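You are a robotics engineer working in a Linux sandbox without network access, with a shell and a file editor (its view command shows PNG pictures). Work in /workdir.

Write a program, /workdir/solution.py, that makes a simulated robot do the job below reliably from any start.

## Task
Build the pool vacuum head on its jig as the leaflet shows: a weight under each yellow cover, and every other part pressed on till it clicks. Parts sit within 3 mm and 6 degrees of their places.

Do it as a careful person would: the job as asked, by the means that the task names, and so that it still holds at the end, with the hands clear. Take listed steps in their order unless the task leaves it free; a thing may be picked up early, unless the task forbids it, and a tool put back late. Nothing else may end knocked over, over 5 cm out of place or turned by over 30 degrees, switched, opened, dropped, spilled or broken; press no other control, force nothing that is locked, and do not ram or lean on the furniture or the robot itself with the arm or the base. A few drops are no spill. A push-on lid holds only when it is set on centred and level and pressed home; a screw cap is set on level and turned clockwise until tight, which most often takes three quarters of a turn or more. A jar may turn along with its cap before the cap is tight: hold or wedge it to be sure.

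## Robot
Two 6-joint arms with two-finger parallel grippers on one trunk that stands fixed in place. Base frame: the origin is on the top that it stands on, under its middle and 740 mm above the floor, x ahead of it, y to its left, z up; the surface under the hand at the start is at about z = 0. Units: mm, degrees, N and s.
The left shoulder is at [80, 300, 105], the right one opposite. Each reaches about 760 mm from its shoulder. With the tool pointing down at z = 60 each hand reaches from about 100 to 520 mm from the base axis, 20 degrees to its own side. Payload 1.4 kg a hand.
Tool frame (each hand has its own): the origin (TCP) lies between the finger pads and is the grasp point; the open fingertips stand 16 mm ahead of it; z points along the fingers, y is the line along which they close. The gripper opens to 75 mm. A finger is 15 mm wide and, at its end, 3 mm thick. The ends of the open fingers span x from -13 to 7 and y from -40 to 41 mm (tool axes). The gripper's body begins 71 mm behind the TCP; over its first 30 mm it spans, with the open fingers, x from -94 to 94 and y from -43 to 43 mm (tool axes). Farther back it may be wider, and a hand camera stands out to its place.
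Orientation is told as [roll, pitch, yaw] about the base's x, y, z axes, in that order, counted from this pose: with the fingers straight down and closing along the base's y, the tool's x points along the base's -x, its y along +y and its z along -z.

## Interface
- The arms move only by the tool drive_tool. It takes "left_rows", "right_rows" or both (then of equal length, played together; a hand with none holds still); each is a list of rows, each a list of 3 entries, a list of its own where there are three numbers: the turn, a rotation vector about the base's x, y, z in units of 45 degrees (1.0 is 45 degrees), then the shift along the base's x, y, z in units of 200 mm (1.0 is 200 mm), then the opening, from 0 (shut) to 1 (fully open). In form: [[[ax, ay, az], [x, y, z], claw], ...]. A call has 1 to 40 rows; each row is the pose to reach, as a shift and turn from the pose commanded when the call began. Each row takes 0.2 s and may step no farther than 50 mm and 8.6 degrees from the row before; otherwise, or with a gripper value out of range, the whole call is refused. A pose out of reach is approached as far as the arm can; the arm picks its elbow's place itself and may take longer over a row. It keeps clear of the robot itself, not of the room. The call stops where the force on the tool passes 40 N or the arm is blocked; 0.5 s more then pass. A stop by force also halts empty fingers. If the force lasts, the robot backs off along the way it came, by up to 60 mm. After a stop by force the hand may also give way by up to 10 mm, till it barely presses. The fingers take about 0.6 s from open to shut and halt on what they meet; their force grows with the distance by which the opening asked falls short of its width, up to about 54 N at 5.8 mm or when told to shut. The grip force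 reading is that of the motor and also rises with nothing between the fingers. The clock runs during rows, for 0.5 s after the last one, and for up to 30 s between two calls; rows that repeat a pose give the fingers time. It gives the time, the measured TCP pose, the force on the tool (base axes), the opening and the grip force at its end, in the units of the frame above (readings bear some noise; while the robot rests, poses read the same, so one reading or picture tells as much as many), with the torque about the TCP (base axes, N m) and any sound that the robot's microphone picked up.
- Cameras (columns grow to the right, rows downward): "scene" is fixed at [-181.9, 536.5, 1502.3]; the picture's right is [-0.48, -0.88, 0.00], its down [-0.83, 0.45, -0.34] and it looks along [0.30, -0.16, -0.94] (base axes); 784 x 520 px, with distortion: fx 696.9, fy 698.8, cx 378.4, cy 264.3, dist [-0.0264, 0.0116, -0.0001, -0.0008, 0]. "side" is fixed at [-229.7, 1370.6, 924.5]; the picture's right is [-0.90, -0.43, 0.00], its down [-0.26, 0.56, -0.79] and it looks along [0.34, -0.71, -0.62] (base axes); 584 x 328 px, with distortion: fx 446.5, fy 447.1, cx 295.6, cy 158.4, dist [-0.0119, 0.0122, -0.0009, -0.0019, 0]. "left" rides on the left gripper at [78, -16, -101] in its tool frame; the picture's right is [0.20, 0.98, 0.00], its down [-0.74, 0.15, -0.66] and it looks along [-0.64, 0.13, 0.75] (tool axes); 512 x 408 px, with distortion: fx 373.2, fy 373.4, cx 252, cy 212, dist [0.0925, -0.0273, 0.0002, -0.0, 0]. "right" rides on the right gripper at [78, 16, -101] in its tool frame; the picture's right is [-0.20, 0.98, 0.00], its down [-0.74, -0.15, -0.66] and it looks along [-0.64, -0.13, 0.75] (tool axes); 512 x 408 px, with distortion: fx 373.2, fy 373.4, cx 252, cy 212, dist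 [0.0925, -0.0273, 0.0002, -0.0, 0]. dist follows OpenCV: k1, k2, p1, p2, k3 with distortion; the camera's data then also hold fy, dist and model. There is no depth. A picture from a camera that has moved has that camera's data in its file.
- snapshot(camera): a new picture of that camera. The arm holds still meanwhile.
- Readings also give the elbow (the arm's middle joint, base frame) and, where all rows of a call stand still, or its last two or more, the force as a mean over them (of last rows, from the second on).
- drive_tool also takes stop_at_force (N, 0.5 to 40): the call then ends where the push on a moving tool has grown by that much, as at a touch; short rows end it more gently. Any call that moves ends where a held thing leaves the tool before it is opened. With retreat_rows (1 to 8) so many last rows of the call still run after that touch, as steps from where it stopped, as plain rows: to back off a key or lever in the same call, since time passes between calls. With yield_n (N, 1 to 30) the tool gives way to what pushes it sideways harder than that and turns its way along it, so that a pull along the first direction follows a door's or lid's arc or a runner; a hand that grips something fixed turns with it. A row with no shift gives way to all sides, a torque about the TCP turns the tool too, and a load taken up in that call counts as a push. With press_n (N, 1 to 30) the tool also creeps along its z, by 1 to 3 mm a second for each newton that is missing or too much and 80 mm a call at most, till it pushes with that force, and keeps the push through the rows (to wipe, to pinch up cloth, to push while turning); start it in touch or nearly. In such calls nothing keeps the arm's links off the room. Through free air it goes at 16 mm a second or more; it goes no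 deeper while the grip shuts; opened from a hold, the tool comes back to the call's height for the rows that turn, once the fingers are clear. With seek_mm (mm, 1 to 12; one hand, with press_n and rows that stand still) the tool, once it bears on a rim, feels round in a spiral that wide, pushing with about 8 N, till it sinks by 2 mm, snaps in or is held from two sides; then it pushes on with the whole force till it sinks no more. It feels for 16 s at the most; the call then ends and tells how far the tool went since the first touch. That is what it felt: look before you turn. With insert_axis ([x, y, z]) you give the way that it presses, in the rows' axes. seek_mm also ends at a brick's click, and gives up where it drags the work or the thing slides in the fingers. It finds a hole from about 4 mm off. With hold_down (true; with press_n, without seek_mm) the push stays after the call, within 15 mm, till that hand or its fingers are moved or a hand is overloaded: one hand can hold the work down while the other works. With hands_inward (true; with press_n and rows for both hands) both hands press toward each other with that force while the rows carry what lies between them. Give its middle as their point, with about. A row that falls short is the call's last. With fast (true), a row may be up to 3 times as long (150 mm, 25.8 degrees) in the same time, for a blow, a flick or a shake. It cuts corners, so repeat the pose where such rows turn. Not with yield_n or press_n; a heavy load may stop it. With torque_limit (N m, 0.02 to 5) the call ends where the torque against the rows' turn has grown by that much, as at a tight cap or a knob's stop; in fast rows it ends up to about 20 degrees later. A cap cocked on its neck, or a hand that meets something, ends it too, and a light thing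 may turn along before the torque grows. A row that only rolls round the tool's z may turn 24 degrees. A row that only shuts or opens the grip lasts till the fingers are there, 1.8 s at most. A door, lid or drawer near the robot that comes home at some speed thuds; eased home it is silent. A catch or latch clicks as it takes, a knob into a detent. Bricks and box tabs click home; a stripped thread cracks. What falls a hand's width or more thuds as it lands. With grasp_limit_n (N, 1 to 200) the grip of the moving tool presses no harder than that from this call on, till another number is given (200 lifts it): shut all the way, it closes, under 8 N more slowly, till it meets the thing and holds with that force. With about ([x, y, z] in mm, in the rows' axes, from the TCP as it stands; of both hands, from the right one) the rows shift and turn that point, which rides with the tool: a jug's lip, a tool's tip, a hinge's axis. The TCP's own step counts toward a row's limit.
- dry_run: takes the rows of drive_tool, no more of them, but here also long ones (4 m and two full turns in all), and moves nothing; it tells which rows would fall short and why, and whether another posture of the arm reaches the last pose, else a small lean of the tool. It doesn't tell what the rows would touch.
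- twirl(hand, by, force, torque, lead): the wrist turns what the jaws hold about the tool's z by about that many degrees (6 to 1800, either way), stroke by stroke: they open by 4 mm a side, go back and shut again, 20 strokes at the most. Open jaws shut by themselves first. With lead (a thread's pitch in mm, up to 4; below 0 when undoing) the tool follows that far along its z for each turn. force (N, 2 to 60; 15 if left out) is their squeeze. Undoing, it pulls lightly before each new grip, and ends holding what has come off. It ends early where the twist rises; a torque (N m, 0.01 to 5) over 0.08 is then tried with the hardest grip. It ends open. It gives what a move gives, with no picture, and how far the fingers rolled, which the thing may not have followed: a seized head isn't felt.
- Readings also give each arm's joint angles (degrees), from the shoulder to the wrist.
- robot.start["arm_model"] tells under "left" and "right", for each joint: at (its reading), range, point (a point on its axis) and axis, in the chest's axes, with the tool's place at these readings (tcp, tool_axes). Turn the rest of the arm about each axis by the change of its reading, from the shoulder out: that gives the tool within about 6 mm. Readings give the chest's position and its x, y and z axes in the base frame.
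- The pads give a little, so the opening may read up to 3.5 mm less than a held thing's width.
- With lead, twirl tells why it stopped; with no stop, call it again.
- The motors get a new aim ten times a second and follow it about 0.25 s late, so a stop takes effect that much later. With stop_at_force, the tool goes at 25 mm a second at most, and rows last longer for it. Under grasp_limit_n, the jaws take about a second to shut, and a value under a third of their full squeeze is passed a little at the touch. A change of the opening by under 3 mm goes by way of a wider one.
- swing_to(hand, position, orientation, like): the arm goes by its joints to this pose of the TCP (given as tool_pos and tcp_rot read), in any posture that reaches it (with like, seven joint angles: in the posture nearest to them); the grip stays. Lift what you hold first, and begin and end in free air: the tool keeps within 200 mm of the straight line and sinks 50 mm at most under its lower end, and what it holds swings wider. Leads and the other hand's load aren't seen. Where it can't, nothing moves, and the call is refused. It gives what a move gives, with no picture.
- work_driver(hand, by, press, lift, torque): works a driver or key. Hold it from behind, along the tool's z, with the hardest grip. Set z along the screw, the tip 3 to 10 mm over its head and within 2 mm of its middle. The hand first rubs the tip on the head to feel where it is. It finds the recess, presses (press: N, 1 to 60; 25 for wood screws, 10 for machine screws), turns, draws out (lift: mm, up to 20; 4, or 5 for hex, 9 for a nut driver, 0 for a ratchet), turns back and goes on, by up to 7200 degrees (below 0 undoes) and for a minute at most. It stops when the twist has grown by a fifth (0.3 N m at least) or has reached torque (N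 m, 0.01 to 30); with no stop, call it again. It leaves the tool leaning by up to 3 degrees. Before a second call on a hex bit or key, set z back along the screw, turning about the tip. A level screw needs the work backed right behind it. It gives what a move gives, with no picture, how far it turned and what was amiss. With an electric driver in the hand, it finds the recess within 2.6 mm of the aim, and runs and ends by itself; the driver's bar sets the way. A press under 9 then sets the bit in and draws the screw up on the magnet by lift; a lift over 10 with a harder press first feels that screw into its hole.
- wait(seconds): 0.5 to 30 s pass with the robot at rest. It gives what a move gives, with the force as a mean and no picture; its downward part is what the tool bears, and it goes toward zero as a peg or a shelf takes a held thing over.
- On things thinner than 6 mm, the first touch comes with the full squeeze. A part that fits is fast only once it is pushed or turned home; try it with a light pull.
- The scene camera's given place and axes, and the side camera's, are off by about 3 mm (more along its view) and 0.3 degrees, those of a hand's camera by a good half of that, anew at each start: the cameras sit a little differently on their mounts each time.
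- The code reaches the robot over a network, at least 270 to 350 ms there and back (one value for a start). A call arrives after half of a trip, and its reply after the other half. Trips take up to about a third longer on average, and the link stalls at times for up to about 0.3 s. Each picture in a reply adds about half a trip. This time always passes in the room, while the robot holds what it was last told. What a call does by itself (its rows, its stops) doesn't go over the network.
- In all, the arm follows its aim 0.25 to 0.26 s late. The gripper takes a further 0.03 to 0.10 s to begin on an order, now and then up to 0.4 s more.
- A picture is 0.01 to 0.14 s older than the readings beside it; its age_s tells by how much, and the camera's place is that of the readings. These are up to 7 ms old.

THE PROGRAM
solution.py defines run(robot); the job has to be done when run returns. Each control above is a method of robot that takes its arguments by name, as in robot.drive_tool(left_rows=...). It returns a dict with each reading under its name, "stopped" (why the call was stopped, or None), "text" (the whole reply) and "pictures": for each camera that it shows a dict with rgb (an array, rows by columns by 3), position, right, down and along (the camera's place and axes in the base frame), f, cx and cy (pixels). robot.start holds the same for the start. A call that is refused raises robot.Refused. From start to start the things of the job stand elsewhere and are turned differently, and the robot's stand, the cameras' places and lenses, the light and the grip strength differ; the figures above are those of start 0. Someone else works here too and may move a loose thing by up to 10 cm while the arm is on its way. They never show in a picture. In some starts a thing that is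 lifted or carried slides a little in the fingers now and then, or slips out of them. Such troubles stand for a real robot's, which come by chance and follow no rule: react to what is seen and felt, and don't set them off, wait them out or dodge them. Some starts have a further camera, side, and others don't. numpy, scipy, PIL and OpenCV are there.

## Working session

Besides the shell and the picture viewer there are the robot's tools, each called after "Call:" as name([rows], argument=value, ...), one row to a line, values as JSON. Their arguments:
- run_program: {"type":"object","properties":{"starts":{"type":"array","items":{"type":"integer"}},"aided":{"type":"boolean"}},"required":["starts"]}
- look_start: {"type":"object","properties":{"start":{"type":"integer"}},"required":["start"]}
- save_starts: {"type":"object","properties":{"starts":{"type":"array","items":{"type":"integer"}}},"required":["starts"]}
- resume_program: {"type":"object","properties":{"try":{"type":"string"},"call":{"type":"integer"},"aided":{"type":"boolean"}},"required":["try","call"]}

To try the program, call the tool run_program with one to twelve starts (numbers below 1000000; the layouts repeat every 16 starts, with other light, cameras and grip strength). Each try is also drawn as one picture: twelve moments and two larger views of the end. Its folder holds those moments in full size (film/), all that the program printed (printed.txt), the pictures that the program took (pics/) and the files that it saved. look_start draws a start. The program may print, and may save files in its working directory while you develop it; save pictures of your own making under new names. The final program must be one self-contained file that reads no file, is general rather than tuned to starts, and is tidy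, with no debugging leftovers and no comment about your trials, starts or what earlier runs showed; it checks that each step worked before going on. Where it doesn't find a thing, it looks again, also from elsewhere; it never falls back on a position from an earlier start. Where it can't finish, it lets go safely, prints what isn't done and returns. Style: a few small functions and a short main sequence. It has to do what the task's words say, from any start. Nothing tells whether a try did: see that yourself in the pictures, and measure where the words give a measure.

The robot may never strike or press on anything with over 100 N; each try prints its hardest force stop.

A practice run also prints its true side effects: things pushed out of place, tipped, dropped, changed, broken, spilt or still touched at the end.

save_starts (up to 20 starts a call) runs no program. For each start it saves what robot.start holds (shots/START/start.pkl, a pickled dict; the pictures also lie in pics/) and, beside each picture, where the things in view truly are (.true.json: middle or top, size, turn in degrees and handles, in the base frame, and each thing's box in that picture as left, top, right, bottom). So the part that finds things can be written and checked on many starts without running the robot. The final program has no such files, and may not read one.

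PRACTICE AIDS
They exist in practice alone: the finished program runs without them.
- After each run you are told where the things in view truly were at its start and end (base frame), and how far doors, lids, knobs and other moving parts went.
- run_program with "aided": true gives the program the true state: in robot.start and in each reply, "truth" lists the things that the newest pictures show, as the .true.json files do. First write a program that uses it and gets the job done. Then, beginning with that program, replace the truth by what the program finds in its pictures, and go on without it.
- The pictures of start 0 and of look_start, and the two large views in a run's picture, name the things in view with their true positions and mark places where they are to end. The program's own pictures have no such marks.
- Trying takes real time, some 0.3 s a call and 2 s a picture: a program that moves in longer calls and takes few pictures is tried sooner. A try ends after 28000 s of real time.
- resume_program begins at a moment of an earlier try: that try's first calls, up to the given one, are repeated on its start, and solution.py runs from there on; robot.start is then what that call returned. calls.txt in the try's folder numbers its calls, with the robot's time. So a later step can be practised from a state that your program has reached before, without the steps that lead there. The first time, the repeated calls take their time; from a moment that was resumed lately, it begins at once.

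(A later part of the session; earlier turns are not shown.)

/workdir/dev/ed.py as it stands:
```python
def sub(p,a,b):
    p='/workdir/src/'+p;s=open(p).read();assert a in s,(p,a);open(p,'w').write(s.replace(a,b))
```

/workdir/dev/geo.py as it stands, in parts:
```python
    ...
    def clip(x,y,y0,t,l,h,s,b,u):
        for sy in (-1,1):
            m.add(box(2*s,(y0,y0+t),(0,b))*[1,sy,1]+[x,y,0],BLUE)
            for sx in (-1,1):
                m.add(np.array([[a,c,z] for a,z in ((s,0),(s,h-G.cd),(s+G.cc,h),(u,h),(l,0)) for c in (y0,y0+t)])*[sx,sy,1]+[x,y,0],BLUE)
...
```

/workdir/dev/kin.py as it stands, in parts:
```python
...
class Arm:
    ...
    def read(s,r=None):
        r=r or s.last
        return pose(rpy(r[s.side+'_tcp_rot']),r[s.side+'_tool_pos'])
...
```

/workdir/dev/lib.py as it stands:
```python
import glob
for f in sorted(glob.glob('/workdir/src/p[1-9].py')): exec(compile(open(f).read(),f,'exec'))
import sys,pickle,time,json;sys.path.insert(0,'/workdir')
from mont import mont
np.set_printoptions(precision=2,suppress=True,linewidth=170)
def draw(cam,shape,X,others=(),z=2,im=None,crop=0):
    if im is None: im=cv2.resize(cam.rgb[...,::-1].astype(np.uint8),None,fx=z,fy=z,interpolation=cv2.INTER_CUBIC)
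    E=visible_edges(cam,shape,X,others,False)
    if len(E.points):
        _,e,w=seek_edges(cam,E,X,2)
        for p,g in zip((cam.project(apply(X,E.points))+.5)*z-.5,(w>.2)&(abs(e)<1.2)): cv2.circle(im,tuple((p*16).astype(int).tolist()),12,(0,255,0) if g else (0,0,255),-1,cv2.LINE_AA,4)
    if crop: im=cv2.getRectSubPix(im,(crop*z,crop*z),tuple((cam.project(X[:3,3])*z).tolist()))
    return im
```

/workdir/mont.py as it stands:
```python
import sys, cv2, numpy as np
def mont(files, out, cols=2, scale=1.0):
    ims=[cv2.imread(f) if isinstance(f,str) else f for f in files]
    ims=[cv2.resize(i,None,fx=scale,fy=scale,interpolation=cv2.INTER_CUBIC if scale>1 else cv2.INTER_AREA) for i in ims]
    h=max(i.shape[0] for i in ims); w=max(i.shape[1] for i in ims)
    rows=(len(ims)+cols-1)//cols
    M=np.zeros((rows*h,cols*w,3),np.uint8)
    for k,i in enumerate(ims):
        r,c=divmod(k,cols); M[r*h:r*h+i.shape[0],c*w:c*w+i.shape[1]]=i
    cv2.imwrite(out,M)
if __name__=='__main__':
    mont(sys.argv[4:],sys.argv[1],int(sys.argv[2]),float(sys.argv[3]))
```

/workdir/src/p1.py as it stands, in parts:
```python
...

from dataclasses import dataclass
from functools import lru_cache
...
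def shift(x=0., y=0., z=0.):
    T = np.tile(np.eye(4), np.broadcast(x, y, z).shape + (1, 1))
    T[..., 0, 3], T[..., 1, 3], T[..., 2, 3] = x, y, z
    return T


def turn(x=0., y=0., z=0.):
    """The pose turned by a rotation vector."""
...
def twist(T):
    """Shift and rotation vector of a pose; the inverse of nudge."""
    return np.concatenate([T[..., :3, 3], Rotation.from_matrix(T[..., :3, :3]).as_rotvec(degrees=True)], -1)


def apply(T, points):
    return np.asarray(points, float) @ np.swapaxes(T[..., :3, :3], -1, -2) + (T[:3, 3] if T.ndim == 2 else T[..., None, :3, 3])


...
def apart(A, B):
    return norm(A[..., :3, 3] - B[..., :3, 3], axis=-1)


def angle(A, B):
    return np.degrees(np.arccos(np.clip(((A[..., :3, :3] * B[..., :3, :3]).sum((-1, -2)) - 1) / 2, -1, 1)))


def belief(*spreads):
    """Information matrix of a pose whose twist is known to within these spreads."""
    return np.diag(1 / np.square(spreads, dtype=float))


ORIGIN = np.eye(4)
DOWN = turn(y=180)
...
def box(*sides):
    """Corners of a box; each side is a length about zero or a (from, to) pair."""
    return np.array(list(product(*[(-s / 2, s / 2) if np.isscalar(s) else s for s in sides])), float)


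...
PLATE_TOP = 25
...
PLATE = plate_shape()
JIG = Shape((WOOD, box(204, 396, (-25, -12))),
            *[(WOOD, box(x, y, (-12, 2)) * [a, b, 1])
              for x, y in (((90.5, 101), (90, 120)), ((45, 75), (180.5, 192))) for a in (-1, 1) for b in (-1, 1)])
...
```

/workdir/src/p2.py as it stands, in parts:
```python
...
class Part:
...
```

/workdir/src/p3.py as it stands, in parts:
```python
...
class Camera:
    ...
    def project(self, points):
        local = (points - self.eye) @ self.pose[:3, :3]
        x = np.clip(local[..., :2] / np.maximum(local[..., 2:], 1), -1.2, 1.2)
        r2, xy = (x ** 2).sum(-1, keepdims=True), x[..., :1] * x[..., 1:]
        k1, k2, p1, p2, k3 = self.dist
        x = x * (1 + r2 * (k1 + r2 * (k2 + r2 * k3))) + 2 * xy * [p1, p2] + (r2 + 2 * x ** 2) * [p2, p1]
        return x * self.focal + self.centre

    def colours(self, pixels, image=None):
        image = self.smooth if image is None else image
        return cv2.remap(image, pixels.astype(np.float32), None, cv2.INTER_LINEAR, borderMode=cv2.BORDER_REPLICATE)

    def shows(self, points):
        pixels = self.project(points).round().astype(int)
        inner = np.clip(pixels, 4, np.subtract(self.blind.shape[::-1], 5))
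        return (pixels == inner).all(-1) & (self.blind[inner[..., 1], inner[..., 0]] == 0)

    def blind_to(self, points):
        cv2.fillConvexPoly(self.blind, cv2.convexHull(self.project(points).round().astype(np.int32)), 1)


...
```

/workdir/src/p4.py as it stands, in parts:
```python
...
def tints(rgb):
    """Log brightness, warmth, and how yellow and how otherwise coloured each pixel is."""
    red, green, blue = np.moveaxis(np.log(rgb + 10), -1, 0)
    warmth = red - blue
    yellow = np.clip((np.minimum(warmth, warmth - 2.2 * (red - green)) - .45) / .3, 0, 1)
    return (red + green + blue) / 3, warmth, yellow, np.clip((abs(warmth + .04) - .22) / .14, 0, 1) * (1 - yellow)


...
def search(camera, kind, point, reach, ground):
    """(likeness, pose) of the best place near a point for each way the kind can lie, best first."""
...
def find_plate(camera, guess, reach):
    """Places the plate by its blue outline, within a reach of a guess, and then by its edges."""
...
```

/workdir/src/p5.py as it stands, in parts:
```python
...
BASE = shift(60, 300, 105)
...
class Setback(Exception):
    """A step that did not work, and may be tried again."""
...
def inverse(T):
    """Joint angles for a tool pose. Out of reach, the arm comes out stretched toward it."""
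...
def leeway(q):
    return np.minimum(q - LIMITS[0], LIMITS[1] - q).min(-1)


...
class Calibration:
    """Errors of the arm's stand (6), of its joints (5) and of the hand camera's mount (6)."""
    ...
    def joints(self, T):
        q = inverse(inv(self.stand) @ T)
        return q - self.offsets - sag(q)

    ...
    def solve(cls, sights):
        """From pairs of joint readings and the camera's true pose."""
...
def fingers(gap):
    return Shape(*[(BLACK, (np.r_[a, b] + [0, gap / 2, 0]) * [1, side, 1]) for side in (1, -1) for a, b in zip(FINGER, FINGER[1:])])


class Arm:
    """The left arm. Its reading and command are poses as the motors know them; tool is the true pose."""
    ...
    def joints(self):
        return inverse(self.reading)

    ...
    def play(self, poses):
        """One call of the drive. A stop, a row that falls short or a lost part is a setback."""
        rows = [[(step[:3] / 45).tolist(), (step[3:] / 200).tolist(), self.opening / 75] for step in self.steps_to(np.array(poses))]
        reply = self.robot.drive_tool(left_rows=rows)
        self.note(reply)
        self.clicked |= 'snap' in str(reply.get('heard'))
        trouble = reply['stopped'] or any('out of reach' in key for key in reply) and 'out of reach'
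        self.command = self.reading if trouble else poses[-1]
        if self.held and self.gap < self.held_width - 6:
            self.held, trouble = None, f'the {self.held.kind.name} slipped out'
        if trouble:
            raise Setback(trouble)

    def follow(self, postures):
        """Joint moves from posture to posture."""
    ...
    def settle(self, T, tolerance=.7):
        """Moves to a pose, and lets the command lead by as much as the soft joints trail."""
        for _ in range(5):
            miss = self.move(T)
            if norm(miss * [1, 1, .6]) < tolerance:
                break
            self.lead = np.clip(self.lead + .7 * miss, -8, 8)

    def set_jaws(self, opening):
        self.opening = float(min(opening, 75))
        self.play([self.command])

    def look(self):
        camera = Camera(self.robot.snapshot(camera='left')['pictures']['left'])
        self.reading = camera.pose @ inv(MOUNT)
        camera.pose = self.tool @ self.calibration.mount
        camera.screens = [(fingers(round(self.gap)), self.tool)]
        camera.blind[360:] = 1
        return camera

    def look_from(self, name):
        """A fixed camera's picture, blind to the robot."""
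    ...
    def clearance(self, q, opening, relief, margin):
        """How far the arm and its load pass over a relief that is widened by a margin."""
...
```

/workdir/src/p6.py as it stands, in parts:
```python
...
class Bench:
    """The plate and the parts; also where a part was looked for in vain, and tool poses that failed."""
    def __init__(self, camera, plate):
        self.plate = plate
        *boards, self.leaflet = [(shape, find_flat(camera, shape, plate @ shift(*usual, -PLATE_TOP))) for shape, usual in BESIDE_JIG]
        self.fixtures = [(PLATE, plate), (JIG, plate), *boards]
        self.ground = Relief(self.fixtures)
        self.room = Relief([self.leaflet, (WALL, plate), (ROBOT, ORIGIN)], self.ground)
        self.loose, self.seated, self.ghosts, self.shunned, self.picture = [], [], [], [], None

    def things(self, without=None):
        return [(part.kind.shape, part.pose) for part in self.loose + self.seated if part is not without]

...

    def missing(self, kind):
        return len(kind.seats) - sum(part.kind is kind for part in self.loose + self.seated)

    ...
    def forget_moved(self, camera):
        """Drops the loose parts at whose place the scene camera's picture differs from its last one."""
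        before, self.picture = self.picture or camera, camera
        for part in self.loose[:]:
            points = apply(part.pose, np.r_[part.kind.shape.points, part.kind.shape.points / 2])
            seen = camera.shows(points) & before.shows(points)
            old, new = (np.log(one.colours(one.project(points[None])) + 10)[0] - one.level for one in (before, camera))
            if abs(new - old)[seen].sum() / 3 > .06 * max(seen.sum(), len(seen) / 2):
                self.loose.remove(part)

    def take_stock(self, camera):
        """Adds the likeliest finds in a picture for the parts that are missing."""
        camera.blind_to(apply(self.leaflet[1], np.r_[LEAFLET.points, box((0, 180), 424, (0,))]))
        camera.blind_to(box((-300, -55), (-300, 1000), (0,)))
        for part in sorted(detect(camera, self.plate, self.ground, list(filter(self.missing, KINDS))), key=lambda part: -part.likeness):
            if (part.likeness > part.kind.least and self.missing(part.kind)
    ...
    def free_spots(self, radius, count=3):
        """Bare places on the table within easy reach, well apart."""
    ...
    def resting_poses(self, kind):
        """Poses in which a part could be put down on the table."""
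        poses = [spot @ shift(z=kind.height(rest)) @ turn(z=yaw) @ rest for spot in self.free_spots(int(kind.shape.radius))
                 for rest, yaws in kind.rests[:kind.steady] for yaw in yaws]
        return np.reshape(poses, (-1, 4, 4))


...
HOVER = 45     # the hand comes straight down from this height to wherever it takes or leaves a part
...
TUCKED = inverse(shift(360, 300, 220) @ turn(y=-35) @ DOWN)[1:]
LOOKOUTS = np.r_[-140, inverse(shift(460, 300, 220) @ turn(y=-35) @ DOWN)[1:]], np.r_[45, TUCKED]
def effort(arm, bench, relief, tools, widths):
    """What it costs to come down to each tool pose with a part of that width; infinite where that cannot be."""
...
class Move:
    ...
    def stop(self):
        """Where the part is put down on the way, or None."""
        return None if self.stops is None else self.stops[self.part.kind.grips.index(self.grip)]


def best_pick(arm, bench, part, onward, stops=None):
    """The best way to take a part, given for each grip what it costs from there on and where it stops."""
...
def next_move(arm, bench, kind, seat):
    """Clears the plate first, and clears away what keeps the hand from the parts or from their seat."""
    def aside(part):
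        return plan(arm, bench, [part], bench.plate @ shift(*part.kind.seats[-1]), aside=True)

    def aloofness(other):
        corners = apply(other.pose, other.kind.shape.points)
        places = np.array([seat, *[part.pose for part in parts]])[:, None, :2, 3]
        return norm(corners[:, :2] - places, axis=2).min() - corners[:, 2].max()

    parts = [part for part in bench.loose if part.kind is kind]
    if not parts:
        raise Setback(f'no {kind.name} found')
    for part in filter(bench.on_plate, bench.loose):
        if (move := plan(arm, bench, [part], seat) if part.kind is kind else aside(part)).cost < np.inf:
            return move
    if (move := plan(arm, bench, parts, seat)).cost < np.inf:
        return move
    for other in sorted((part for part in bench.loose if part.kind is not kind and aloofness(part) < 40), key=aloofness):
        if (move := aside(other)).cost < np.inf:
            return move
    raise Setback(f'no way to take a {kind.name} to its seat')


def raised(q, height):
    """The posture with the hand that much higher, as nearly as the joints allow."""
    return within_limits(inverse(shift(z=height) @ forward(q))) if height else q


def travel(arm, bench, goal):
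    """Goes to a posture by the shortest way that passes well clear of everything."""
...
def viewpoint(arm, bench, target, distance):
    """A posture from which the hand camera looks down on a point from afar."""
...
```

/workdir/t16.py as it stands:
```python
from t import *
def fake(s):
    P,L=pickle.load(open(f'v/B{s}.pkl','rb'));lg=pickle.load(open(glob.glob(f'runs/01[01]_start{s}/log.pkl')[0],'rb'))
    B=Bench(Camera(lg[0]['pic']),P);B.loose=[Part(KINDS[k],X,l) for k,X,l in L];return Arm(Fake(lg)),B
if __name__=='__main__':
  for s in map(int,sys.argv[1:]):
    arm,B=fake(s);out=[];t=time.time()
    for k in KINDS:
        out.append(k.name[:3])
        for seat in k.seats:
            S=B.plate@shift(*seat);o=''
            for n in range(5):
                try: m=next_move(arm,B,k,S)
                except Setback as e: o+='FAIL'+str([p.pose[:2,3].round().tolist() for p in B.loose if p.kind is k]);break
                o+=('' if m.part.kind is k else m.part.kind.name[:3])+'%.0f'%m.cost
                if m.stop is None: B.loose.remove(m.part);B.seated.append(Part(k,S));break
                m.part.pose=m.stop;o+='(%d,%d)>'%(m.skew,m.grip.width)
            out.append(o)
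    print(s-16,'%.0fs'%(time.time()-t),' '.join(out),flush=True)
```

```bash
cd /workdir; cat > src/p7.py <<'E'


# ---------------------------------------------------------------- looking

# x, y, z from the plate's middle, yaw, pitch, roll
PLATE_VIEWS = ((0, -20, 110, 0, 3, 0), (-20, 100, 100, 75, 10, 0), (0, -60, 90, 60, 10, -5), (20, -60, 120, -10, -12, 10),
               (5, -110, 100, -70, 20, 5), (-10, 20, 100, -75, 22, -4), (0, 130, 100, -50, 15, 0), (10, 60, 80, 20, 10, -12))


def belief_along(frame, X, *spreads):
    """A belief about X whose spreads are given along the axes of another frame."""
    axes = np.kron(np.eye(2), frame[:3, :3].T @ X[:3, :3])
    return axes.T @ belief(*spreads) @ axes


def find_bench(arm):
    """Lifts the arm out of the scene camera's way, and finds the plate and what lies around it."""
    arm.follow([np.r_[arm.joints[0], TUCKED]])
    for lookout in LOOKOUTS * 2:
        arm.follow([lookout])
        camera = arm.look_from('scene')
        plate = find_plate(camera, shift(300, 350, PLATE_TOP), 210)
        plate, score = fit(camera, PLATE, plate, belief(10, 10, .1, .1, .1, 3), [(JIG, plate)], (5, 3, 2))
        if score > .3:
            bench = Bench(camera, plate)
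            bench.take_stock(camera)
            return bench
    raise Setback('the base plate was not found')


def calibrate(arm, bench):
    """Learns from views of the plate where the hand truly is."""
    sights = []
    for x, y, z, yaw, pitch, roll in PLATE_VIEWS:
        q = arm.calibration.joints(shift(*bench.plate[:3, 3] + [x, y, z]) @ turn(z=yaw) @ turn(y=pitch) @ turn(x=roll) @ DOWN)
        if leeway(q) < 2 or arm.clearance(q, 75, bench.relief(), 22) < 15:
            continue
        travel(arm, bench, q)
        camera = arm.look()
        for _, finger, _ in fingers(75).solids:
            camera.blind_to(apply(arm.tool, finger.points))
        seen = find_plate(camera, bench.plate, 45)
        seen, score = fit(camera, PLATE, seen, belief(20, 20, 8, 3, 3, 5), [(JIG, seen), *bench.things()], (20, 12, 8, 5, 3, 2))
        if score > .45:
            sights.append((arm.joints, bench.plate @ inv(seen) @ camera.pose))
            arm.calibration = Calibration.solve(sights)
    if len(sights) < 3:
        raise Setback('too few clear views of the plate')


def measure(arm, bench, part, reach=0):
    """Corrects a loose part's pose by the hand camera, searching as far as the reach."""
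    camera, kind = arm.look(), part.kind
    guesses = [part.pose]
    if reach:
        guesses += [X for _, X in search(camera, kind, part.pose[:3, 3], reach, bench.ground)[:3]]
        guesses = [X @ turn(z=roll) for X in guesses for roll in ((0, -35, 35) if kind is HANDLE else (0,))]
    X, score = max((fit(camera, kind.shape, X, belief_along(ORIGIN, X, 10, 10, 4, 5, 5, 10), bench.around(X, part),
                        (12, 8, 5, 3, 2) if reach else (8, 5, 3, 2)) for X in guesses), key=lambda found: found[1])
    if score < .33:
        bench.loose.remove(part)
        bench.ghosts.append(part)
        raise Setback(f'the {kind.name} is not where it was seen')
    part.pose, part.measured = X, True


def sweep(arm, bench, kind):
    """Goes over the bench with the hand camera till it finds a part of this kind."""
    for azimuth, radius in product((60, 35, 10, -15, -40, -65, 85), (260, 400, 560)):
        with suppress(Setback):
            travel(arm, bench, viewpoint(arm, bench, apply(BASE @ turn(z=azimuth), [radius, 0, -90]), 320))
            bench.take_stock(arm.look())
        if bench.parts(kind):
            return


def survey(arm, bench):
    """Brings the bench up to date, looking from elsewhere as long as parts are missing."""
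    for lookout in LOOKOUTS:
        travel(arm, bench, lookout)
        camera = arm.look_from('scene')
        bench.forget_moved(camera)
        bench.take_stock(camera)
        if not any(map(bench.missing, KINDS)):
            break
    kind, _ = bench.vacant()[0]
    if not bench.parts(kind):
        bench.ghosts.clear()
        sweep(arm, bench, kind)
    for handle in bench.parts(HANDLE):
        if not handle.measured:
            travel(arm, bench, viewpoint(arm, bench, handle.pose[:3, 3], 270))
            measure(arm, bench, handle, 45)


def sight_seat(arm, bench):
    """Finds the held part and the plate in one picture; corrects the one's pose and gives the other's."""
    camera, held, tool = arm.look(), arm.held, arm.tool
    shape, scenery = held.kind.shape, bench.around(tool)

    def fit_held(slide):
        X = tool @ slide @ held.pose
        return fit(camera, shape, X, belief_along(tool, X, 5, 1.2, 5, 2.5, 8, 2.5), scenery, (12, 8, 5, 3, 2))

    X, score = fit_held(ORIGIN)
    if score < .5:
        slides = [shift(x, 0, z + 11) @ turn(y=swing) @ shift(z=-11) for x, z, swing in product((0, -9, 9), (0, -7, 7), (0, -16, 16))]
        X, score = max(map(fit_held, slides), key=lambda found: found[1])
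    plate, plate_score = fit(camera, PLATE, bench.plate, belief(4, 4, 3, 1, 1, 1.5), [(shape, X), *scenery[1:]], (12, 8, 5, 3, 2))
    if min(score, plate_score) < .3:
        raise Setback(f'the {held.kind.name} or its seat is not seen well')
    held.pose = inv(tool) @ X
    return plate


# ---------------------------------------------------------------- handling

def hover(arm, bench, tool):
    travel(arm, bench, raised(arm.calibration.joints(tool), HOVER))


def widest_opening(arm, bench, move):
    q, relief = arm.calibration.joints(move.tool), bench.relief(move.part)
    openings = np.minimum(move.grip.width + abs(move.skew) / 2 + np.array([24, 16, 8]), 75)
    return next((opening for opening in openings if arm.clearance(q, opening, relief, 2) > 0), openings[-1])


def pick(arm, bench, move):
    """Takes a part after two looks at it, and gives the move as it turned out."""
    part, name = move.part, move.part.kind.name
    arm.opening = widest_opening(arm, bench, move)
    hover(arm, bench, move.tool)
    measure(arm, bench, part, 30)
    move = best_pick(arm, bench, part, move.onward, move.stops)
    if move.cost == np.inf:
        raise Setback(f'the {name} lies otherwise than it seemed')
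    arm.opening = widest_opening(arm, bench, move)
    hover(arm, bench, move.tool)
    grip = inv(part.pose) @ move.tool
    over = apply(part.pose, part.kind.shape.points)[:, 2].max() + 8 - apply(move.tool, [0, 0, 16])[2]
    for _ in range(2):
        arm.settle(shift(z=over) @ part.pose @ grip, 1)
        before = part.pose
        measure(arm, bench, part)
        if apart(before, part.pose) < 4:
            break
    arm.settle(shift(z=over) @ part.pose @ grip, 1)
    if norm(arm.settle(part.pose @ grip)) > 4:
        raise Setback(f'the fingers do not get down beside the {name}')
    arm.set_jaws(0)
    bench.loose.remove(part)
    if not -5 < arm.gap - move.grip.width < 4 + abs(move.skew) / 2:
        raise Setback(f'the fingers missed the {name}')
    pose = inv(arm.tool) @ part.pose
    arm.held, arm.held_width = Part(part.kind, shift(y=-pose[1, 3]) @ pose), arm.gap
    arm.move(shift(z=HOVER) @ arm.tool)
    return move


def landing(arm, bench, poses, steadiness=0):
    """The best tool pose that brings the held part to one of these poses; steadiness favours the present turn."""
    twins = arm.held.kind.twins[::3 if len(poses) > 1 and len(arm.held.kind.twins) > 4 else 1]
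    tools = (np.array(poses)[:, None] @ twins @ inv(arm.held.pose)).reshape(-1, 4, 4)
    costs = effort(arm, bench, bench.relief(), tools, min(arm.gap, 70)) + steadiness * angle(tools, arm.tool)
    if not np.isfinite(costs).any():
        raise Setback(f'the {arm.held.kind.name} cannot be placed as it is held')
    return tools[costs.argmin()]


def lower(arm, goal, height, lag):
    """Goes down from a height over the goal till a click, or till the hand stays this far behind; gives the height aimed at."""
    while not arm.clicked and height > -12:
        height -= 1.5
        if -arm.move(shift(z=height) @ goal)[2] > lag:
            break
    return height


def wiggle(arm):
    """Feels round in a small spiral, so that a part that bears on a rim slips in."""
    arm.play([shift(k / 9 * np.cos(k), k / 9 * np.sin(k)) @ arm.command for k in range(1, 23)] + [arm.command])


def let_go(arm):
    """Stops pushing, opens a little and rises; gives the part that was left."""
    arm.lead = np.zeros(3)
    arm.move(arm.tool)
    part, arm.held = Part(arm.held.kind, arm.tool @ arm.held.pose), None
    arm.set_jaws(arm.gap + 10)
    arm.move(shift(z=HOVER) @ arm.tool)
    return part


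def put_down(arm, bench, poses):
    goal = landing(arm, bench, poses)
    hover(arm, bench, goal)
    arm.settle(shift(z=7) @ goal, 1)
    arm.clicked = False
    lower(arm, goal, 7, 1.8)
    bench.loose.append(let_go(arm))


def line_up(arm, bench, seat):
    """Brings the held part just over its seat till two looks agree; gives the tool pose that seats it."""
    goal = landing(arm, bench, [sight_seat(arm, bench) @ seat], .1)
    if angle(goal, arm.tool) > 10:
        hover(arm, bench, goal)
    for _ in range(4):
        arm.settle(shift(z=arm.held.kind.entry + 5) @ goal)
        goals = sight_seat(arm, bench) @ seat @ arm.held.kind.twins @ inv(arm.held.pose)
        before, goal = goal, goals[angle(goals, goal).argmin()]
        if norm((goal - before)[:2, 3]) < 1.2 and angle(goal, before) < 1.5:
            break
    return goal


def press_home(arm, goal):
    """Lowers the held part into its seat; tells whether it clicked or, if it has no catch, sank."""
    kind = arm.held.kind
    arm.settle(shift(z=kind.entry + 2) @ goal, .5)
    arm.clicked = False
    height = lower(arm, goal, kind.entry + 2, 3 if kind.clicks else 2)
    if not arm.clicked:
        wiggle(arm)
    if not kind.clicks:
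        return (arm.tool - goal)[2, 3] < 2.6
    lower(arm, goal, height, 7)
    return arm.clicked


def check_seated(arm, bench, part, seat):
    """Looks whether a part without a catch lies in its seat; if not, it counts as loose."""
    camera, scenery = arm.look(), bench.around(part.pose)
    X, score = fit(camera, part.kind.shape, part.pose, belief(4, 4, 3, 4, 4, 4), scenery)
    plate, _ = fit(camera, PLATE, bench.plate, belief(4, 4, 3, 1, 1, 1.5), [(part.kind.shape, X), *scenery[1:]], (12, 8, 5, 3, 2))
    if score < .3 or apart(X, plate @ seat) > 2.6 or angle(X @ part.kind.twins, plate).min() > 3.5:
        bench.loose.append(Part(part.kind, X))
        raise Setback(f'the {part.kind.name} does not lie in its seat')


def insert(arm, bench, seat):
    kind = arm.held.kind
    hover(arm, bench, landing(arm, bench, [bench.plate @ seat]))
    for _ in range(3):
        goal = line_up(arm, bench, seat)
        if press_home(arm, goal):
            part = let_go(arm)
            if not kind.clicks:
                check_seated(arm, bench, part, seat)
            bench.seated.append(Part(kind, bench.plate @ seat))
            return
        arm.move(shift(z=kind.entry + 15) @ goal)
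    raise Setback(f'the {kind.name} does not go home')


def recover(arm, bench):
    """Lifts the hand, and puts down what it holds: steadily if it can, else as it hangs."""
    bench.shunned.append(arm.tool)
    with suppress(Setback):
        if not arm.held and not arm.opening:
            arm.set_jaws(arm.gap + 10)
        arm.move(shift(z=HOVER) @ arm.tool)
    with suppress(Setback):
        if arm.held:
            put_down(arm, bench, bench.resting_poses(arm.held.kind))
    with suppress(Setback):
        if arm.held:
            kind, hanging = arm.held.kind, DOWN @ shift(*-arm.held.pose[:3, 3]) @ arm.held.pose
            put_down(arm, bench, [spot @ shift(z=kind.height(hanging) + 8) @ hanging for spot in bench.free_spots(int(kind.shape.radius))])


# ---------------------------------------------------------------- the job

def advance(arm, bench):
    """One move: a part to the next seat, or to the table on its way there."""
    if arm.held:
        raise Setback(f'the {arm.held.kind.name} is still in the hand')
    survey(arm, bench)
    kind, seat = bench.vacant()[0]
    move = pick(arm, bench, next_move(arm, bench, kind, bench.plate @ seat))
    if move.stop is None:
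        insert(arm, bench, seat)
    else:
        put_down(arm, bench, [move.stop])


def assemble(arm, bench):
    """Goes on till all seats are filled, or fourteen moves in a row have filled none."""
    best = idle = 0
    while bench.vacant() and idle < 14:
        try:
            advance(arm, bench)
        except Setback as why:
            print(f'Trying again: {why}.')
            recover(arm, bench)
        best, idle = (len(bench.seated), 0) if len(bench.seated) > best else (best, idle + 1)


def run(robot):
    arm = Arm(robot)
    try:
        bench = find_bench(arm)
        calibrate(arm, bench)
    except Setback as why:
        print(f'Nothing is built: {why}.')
        return
    assemble(arm, bench)
    with suppress(Setback):
        travel(arm, bench, LOOKOUTS[0])
    left = Counter(kind.name for kind, _ in bench.vacant())
    print('Not fitted: ' + ', '.join(f'{count} x {name}' for name, count in left.items()) if left else 'The vacuum head is built.')
E
python3 - <<'E'
exec(open('/workdir/dev/ed.py').read())
sub('p1.py',"from dataclasses import dataclass","from collections import Counter\nfrom contextlib import suppress\nfrom dataclasses import dataclass")
sub('p5.py',"""            self.lead = np.clip(self.lead + .7 * miss, -8, 8)
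""","""            self.lead = np.clip(self.lead + .7 * miss, -5, 5)
        return miss
""")
sub('p5.py',"""        trouble = reply['stopped'] or any('out of reach' in key for key in reply) and 'out of reach'
        self.command = self.reading if trouble else poses[-1]
""","""        short = any('out of reach' in key for key in reply)
        self.command = self.reading if reply['stopped'] or short else poses[-1]
        trouble = reply['stopped'] or (short and apart(self.reading, poses[-1]) > 10 and 'the arm falls short')
""")
sub('p5.py',"""        reply = self.robot.drive_tool(left_rows=rows)
""","""        try:
            reply = self.robot.drive_tool(left_rows=rows)
        except self.robot.Refused as why:
            raise Setback(why) from why
""")
sub('p6.py',"self.shunned, self.picture = [], [], [], [], None","self.shunned, self.picture = [], [], [], [], camera")
sub('p6.py',"before, self.picture = self.picture or camera, camera","before, self.picture = self.picture, camera")
sub('p6.py',"""    def missing(self, kind):
""","""    def around(self, X, without=None):
        \"\"\"The plate, first, and whatever else may show beside something at X.\"\"\"
        return self.fixtures + [(shape, Y) for shape, Y in self.things(without) if apart(X, Y) < 220]

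    def parts(self, kind):
        return [part for part in self.loose if part.kind is kind]

    def vacant(self):
        \"\"\"(kind, seat on the plate) of what is still to be fitted, in the leaflet's order.\"\"\"
        return [(kind, shift(*seat)) for kind in KINDS for seat in kind.seats
                if not any(part.kind is kind and apart(part.pose, self.plate @ shift(*seat)) < 1 for part in self.seated)]

    def missing(self, kind):
""")
sub('p6.py',"    parts = [part for part in bench.loose if part.kind is kind]\n","    parts = bench.parts(kind)\n")
sub('p6.py','''                self.loose.remove(part)

    def take_stock''','''                self.loose.remove(part)
        for part in self.seated[:]:
            top = apply(part.pose, box(30, 10, (7,)))
            if part.kind is WEIGHT and (tints(camera.colours(camera.project(top[None])))[1] < -.5)[0, camera.shows(top)].sum() > 2:
                self.seated.remove(part)

    def take_stock''')
sub('p6.py',"""differs from its last one.\"\"\"""","""differs from its last one,
        and the weights in whose pocket it shows the blue plate.\"\"\"""")
E
cat > dev/exp.py <<'E'
exec(open('/workdir/dev/lib.py').read())
exec(open('/workdir/dev/spy.py').read())
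E
cat > dev/spy.py <<'E'
# development harness: logs every step, keeps the pictures and the winning fits
import traceback,builtins
_G=globals();_S=dict(fits=[],n=0,t=0,cam=None,truth=None)
def _log(*a): builtins.print(*a,file=_S['f'],flush=True)
def print(*a): _log('!!',*a);builtins.print('%.0fs'%_S['t'],*a)
def _wrap(name,after=None,before=None):
    f=_G[name]
    def g(*a,**k):
        if before: before(*a,**k)
        _S['fits']=[] if name in('measure','sight_seat','check_seated') else _S['fits'];r=None
        try: r=f(*a,**k);return r
        finally:
            if after: after(r,*a,**k)
    _G[name]=g
_fit=fit
def fit(camera,shape,X,prior,others=(),*a,**k):
    r=_fit(camera,shape,X,prior,others,*a,**k);_S['fits'].append((camera,shape,X,r[0],r[1],others))
    if shape is PLATE and _S.get('cal'): _log('  cal fit %.2f'%r[1],twist(inv(X)@r[0]).round(1))
    return r
def _shown(tag):
    im=None;o=[]
    for sh in dict.fromkeys(f[1] for f in _S['fits']):
        F=[f for f in _S['fits'] if f[1] is sh];c,_,X0,X,sc,others=max(F,key=lambda f:f[4]);im=draw(c,sh,X,others,im=im,z=1)
        o+=['%.2f/%d'%(sc,len(F)),(X-F[0][2])[:3,3].round(1),twist(X@inv(F[0][2]))[3:].round(1)]
    if im is not None: cv2.imwrite('f%03d_%s.jpg'%(_S['n'],tag),im)
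    _log('  #%d'%_S['n'],tag,*o)
_wrap('measure',lambda r,arm,b,p,*a:_shown('m_'+p.kind.name[:3]))
_wrap('sight_seat',lambda r,arm,b:_shown('seat'))
_wrap('check_seated',lambda r,arm,b,p,s:_shown('check'))
_wrap('calibrate',lambda r,arm,b:(_S.update(cal=0),_log('cal',twist(inv(BASE)@arm.calibration.stand@BASE),arm.calibration.offsets)),lambda *a:_S.update(cal=1))
_wrap('survey',lambda r,arm,b:_log('%.0fs cpu %.0f call %d survey'%(_S['t'],time.process_time(),_S['n']),[b.missing(k) for k in KINDS],'seated',len(b.seated)))
def _mv(m): return None if m is None else '%s at %s like %.2f cost %.0f w %d skew %d q %s stop %s'%(m.part.kind.name,m.part.pose[:3,3].round(),m.part.likeness,m.cost,m.grip.width,m.skew,inverse(m.tool).round(),None if m.stop is None else (m.stop[:3,3].round(),m.stop[2,:3].round(1)))
_wrap('next_move',lambda r,*a:_log(' plan',_mv(r)))
_wrap('pick',lambda r,arm,*a:_log(' picked',_mv(r),'gap',arm.gap))
_wrap('press_home',lambda r,arm,g:_log(' pressed',r,(arm.tool-g)[:3,3].round(1),'lags',*_S['lags']),lambda *a:_S.update(lags=[]))
_wrap('put_down',lambda r,arm,*a:_log(' put down lags',*_S['lags']),lambda *a:_S.update(lags=[]))
_wrap('wiggle',lambda *a:_S['lags'].append('W'))
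_move=Arm.move;_S['lags']=[]
def _m(self,*a,**k):
    r=_move(self,*a,**k);_S['lags'].append('%.1f'%-r[2]+('*' if self.clicked else ''));return r
Arm.move=_m
class _Robot:
    def __init__(s,r): s.r=r;s.start=r.start;s.Refused=r.Refused
    def drive_tool(s,**k):
        _S['n']+=1;r=s.r.drive_tool(**k);_S['t']=r['time']
        x={a:v for a,v in r.items() if not a.startswith(('left_','right_','chest','left joints','right joints')) and a not in('text','time','truth','pictures') and v and v!='snap'}
        F=norm(r['left_ft_force'])
        if x or F>25: _log('  call',_S['n'],x,'F',r['left_ft_force'],'at',r['left_tool_pos'])
        return r
    def snapshot(s,**k):
        _S['n']+=1;return s.r.snapshot(**k)
_run=run
def run(robot):
    _S['f']=open('out.txt','w')
    try: _run(_Robot(robot))
    except Exception: _log(traceback.format_exc());raise
E
sed -i 's/cam.rgb\[...,::-1\].astype/cam.rgb[...,::-1].clip(0,255).astype/' dev/lib.py
cat > t19.py <<'E'
from t16 import *
for s in range(16,32):
    arm,B=fake(s);o=[]
    for x,y,z,yaw,pitch,roll in PLATE_VIEWS:
        q=arm.calibration.joints(shift(*B.plate[:3,3]+[x,y,z])@turn(z=yaw)@turn(y=pitch)@turn(x=roll)@DOWN);o.append('%.0f/%.0f'%(leeway(q),arm.clearance(q,75,B.relief(),22)))
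    h=B.parts(HANDLE)[0];print(s,*o,viewpoint(arm,B,h.pose[:3,3],270).round())
E
python3 t19.py; cat solution.py
```

```text
16 5/51 3/65 11/53 16/59 2/64 5/62 10/67 4/49 [-65.  40.  63.  40.  37.  93.]
17 5/65 1/61 12/53 18/67 2/63 5/62 7/63 1/49 [-40.  32.  59.  61.  67.  85.]
18 5/50 3/65 11/53 16/56 3/64 5/62 10/67 4/49 [-29.  37.  63.  68. 123. -77.]
19 5/48 3/66 11/53 16/55 2/64 4/62 10/67 4/49 [-32.  50.  40.  77. 123. -78.]
20 5/52 3/65 11/53 17/59 3/64 5/62 10/67 4/49 [-62.  26.  69.  74. 123. -76.]
21 5/65 2/62 12/53 17/67 1/62 4/62 7/63 2/49 [-58.  47.  50.  44.  38.  94.]
22 5/65 -1/56 10/53 19/67 6/64 8/62 8/61 -2/49 [-72.  39.  65.  39.  37.  93.]
23 5/51 3/66 11/53 16/59 2/64 4/62 10/67 4/49 [-64. -23. 111.  83.  79.  91.]
24 5/46 3/30 11/53 16/53 2/64 4/62 10/67 4/49 [-26.   1. 100.  71. 124. -70.]
25 5/47 3/66 11/53 16/54 2/64 4/62 10/67 4/49 [-49.  37.  50.  65.  67.  85.]
26 5/51 3/51 11/53 16/60 2/64 5/62 10/36 4/33 [-15.  -2. 110.  65. 125. -68.]
27 5/51 3/65 11/53 16/59 3/64 5/62 10/67 4/49 [ -3.  -1. 114.  60. 125. -68.]
28 5/49 3/66 11/53 16/57 2/64 4/62 10/67 4/49 [-51.  35.  55.  78. 123. -77.]
29 5/50 3/66 11/53 16/59 2/64 5/62 10/67 4/49 [-53.  53.  21.  78.  67.  85.]
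30 5/52 3/65 11/53 17/60 3/64 5/62 10/67 4/49 [ 21.  -6. 107.  74. 125. -66.]
31 5/65 1/61 11/53 18/67 2/63 5/61 7/62 1/49 [-55.  12.  88.  71. 124. -73.]
import sys; sys.path.insert(0,'/workdir/dev')
from exp import run
```

```bash
cd /workdir; ls; wc -l src/*.py dev/*.py; cat solution.py; cat dev/exp.py dev/lib.py dev/spy.py
```

```text
__pycache__
a.txt
b.txt
dev
mont.py
pg.pkl
pics
poses.pkl
poses2.pkl
runs
shots
solution.py
src
start0
t.py
t1.py
t10.py
t11.py
t12.py
t13.py
t14.py
t15.py
t16.py
t17.py
t18.py
t19.py
t2.py
t3.py
t4.py
t5.py
t6.py
t7.py
t8.py
t9.py
v
  197 src/p1.py
  124 src/p2.py
  120 src/p3.py
  161 src/p4.py
  226 src/p5.py
  220 src/p6.py
  311 src/p7.py
   23 dev/ba.py
   38 dev/ba2.py
    2 dev/ed.py
  111 dev/eng.py
    2 dev/exp.py
   61 dev/exp1.py
  121 dev/geo.py
   97 dev/kin.py
   13 dev/lib.py
   56 dev/spy.py
 1883 total
import sys; sys.path.insert(0,'/workdir/dev')
from exp import run
exec(open('/workdir/dev/lib.py').read())
exec(open('/workdir/dev/spy.py').read())
import glob
for f in sorted(glob.glob('/workdir/src/p[1-9].py')): exec(compile(open(f).read(),f,'exec'))
import sys,pickle,time,json;sys.path.insert(0,'/workdir')
from mont import mont
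np.set_printoptions(precision=2,suppress=True,linewidth=170)
def draw(cam,shape,X,others=(),z=2,im=None,crop=0):
    if im is None: im=cv2.resize(cam.rgb[...,::-1].clip(0,255).astype(np.uint8),None,fx=z,fy=z,interpolation=cv2.INTER_CUBIC)
    E=visible_edges(cam,shape,X,others,False)
    if len(E.points):
        _,e,w=seek_edges(cam,E,X,2)
        for p,g in zip((cam.project(apply(X,E.points))+.5)*z-.5,(w>.2)&(abs(e)<1.2)): cv2.circle(im,tuple((p*16).astype(int).tolist()),12,(0,255,0) if g else (0,0,255),-1,cv2.LINE_AA,4)
    if crop: im=cv2.getRectSubPix(im,(crop*z,crop*z),tuple((cam.project(X[:3,3])*z).tolist()))
    return im
# development harness: logs every step, keeps the pictures and the winning fits
import traceback,builtins
_G=globals();_S=dict(fits=[],n=0,t=0,cam=None,truth=None)
def _log(*a): builtins.print(*a,file=_S['f'],flush=True)
def print(*a): _log('!!',*a);builtins.print('%.0fs'%_S['t'],*a)
def _wrap(name,after=None,before=None):
    f=_G[name]
    def g(*a,**k):
        if before: before(*a,**k)
        _S['fits']=[] if name in('measure','sight_seat','check_seated') else _S['fits'];r=None
        try: r=f(*a,**k);return r
        finally:
            if after: after(r,*a,**k)
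    _G[name]=g
_fit=fit
def fit(camera,shape,X,prior,others=(),*a,**k):
    r=_fit(camera,shape,X,prior,others,*a,**k);_S['fits'].append((camera,shape,X,r[0],r[1],others))
    if shape is PLATE and _S.get('cal'): _log('  cal fit %.2f'%r[1],twist(inv(X)@r[0]).round(1))
    return r
def _shown(tag):
    im=None;o=[]
    for sh in dict.fromkeys(f[1] for f in _S['fits']):
        F=[f for f in _S['fits'] if f[1] is sh];c,_,X0,X,sc,others=max(F,key=lambda f:f[4]);im=draw(c,sh,X,others,im=im,z=1)
        o+=['%.2f/%d'%(sc,len(F)),(X-F[0][2])[:3,3].round(1),twist(X@inv(F[0][2]))[3:].round(1)]
    if im is not None: cv2.imwrite('f%03d_%s.jpg'%(_S['n'],tag),im)
    _log('  #%d'%_S['n'],tag,*o)
_wrap('measure',lambda r,arm,b,p,*a:_shown('m_'+p.kind.name[:3]))
_wrap('sight_seat',lambda r,arm,b:_shown('seat'))
_wrap('check_seated',lambda r,arm,b,p,s:_shown('check'))
_wrap('calibrate',lambda r,arm,b:(_S.update(cal=0),_log('cal',twist(inv(BASE)@arm.calibration.stand@BASE),arm.calibration.offsets)),lambda *a:_S.update(cal=1))
_wrap('survey',lambda r,arm,b:_log('%.0fs cpu %.0f call %d survey'%(_S['t'],time.process_time(),_S['n']),[b.missing(k) for k in KINDS],'seated',len(b.seated)))
def _mv(m): return None if m is None else '%s at %s like %.2f cost %.0f w %d skew %d q %s stop %s'%(m.part.kind.name,m.part.pose[:3,3].round(),m.part.likeness,m.cost,m.grip.width,m.skew,inverse(m.tool).round(),None if m.stop is None else (m.stop[:3,3].round(),m.stop[2,:3].round(1)))
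_wrap('next_move',lambda r,*a:_log(' plan',_mv(r)))
_wrap('pick',lambda r,arm,*a:_log(' picked',_mv(r),'gap',arm.gap))
_wrap('press_home',lambda r,arm,g:_log(' pressed',r,(arm.tool-g)[:3,3].round(1),'lags',*_S['lags']),lambda *a:_S.update(lags=[]))
_wrap('put_down',lambda r,arm,*a:_log(' put down lags',*_S['lags']),lambda *a:_S.update(lags=[]))
_wrap('wiggle',lambda *a:_S['lags'].append('W'))
_move=Arm.move;_S['lags']=[]
def _m(self,*a,**k):
    r=_move(self,*a,**k);_S['lags'].append('%.1f'%-r[2]+('*' if self.clicked else ''));return r
Arm.move=_m
class _Robot:
    def __init__(s,r): s.r=r;s.start=r.start;s.Refused=r.Refused
    def drive_tool(s,**k):
        _S['n']+=1;r=s.r.drive_tool(**k);_S['t']=r['time']
        x={a:v for a,v in r.items() if not a.startswith(('left_','right_','chest','left joints','right joints')) and a not in('text','time','truth','pictures') and v and v!='snap'}
        F=norm(r['left_ft_force'])
        if x or F>25: _log('  call',_S['n'],x,'F',r['left_ft_force'],'at',r['left_tool_pos'])
        return r
    def snapshot(s,**k):
        _S['n']+=1;return s.r.snapshot(**k)
_run=run
def run(robot):
    _S['f']=open('out.txt','w')
    try: _run(_Robot(robot))
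    except Exception: _log(traceback.format_exc());raise
```

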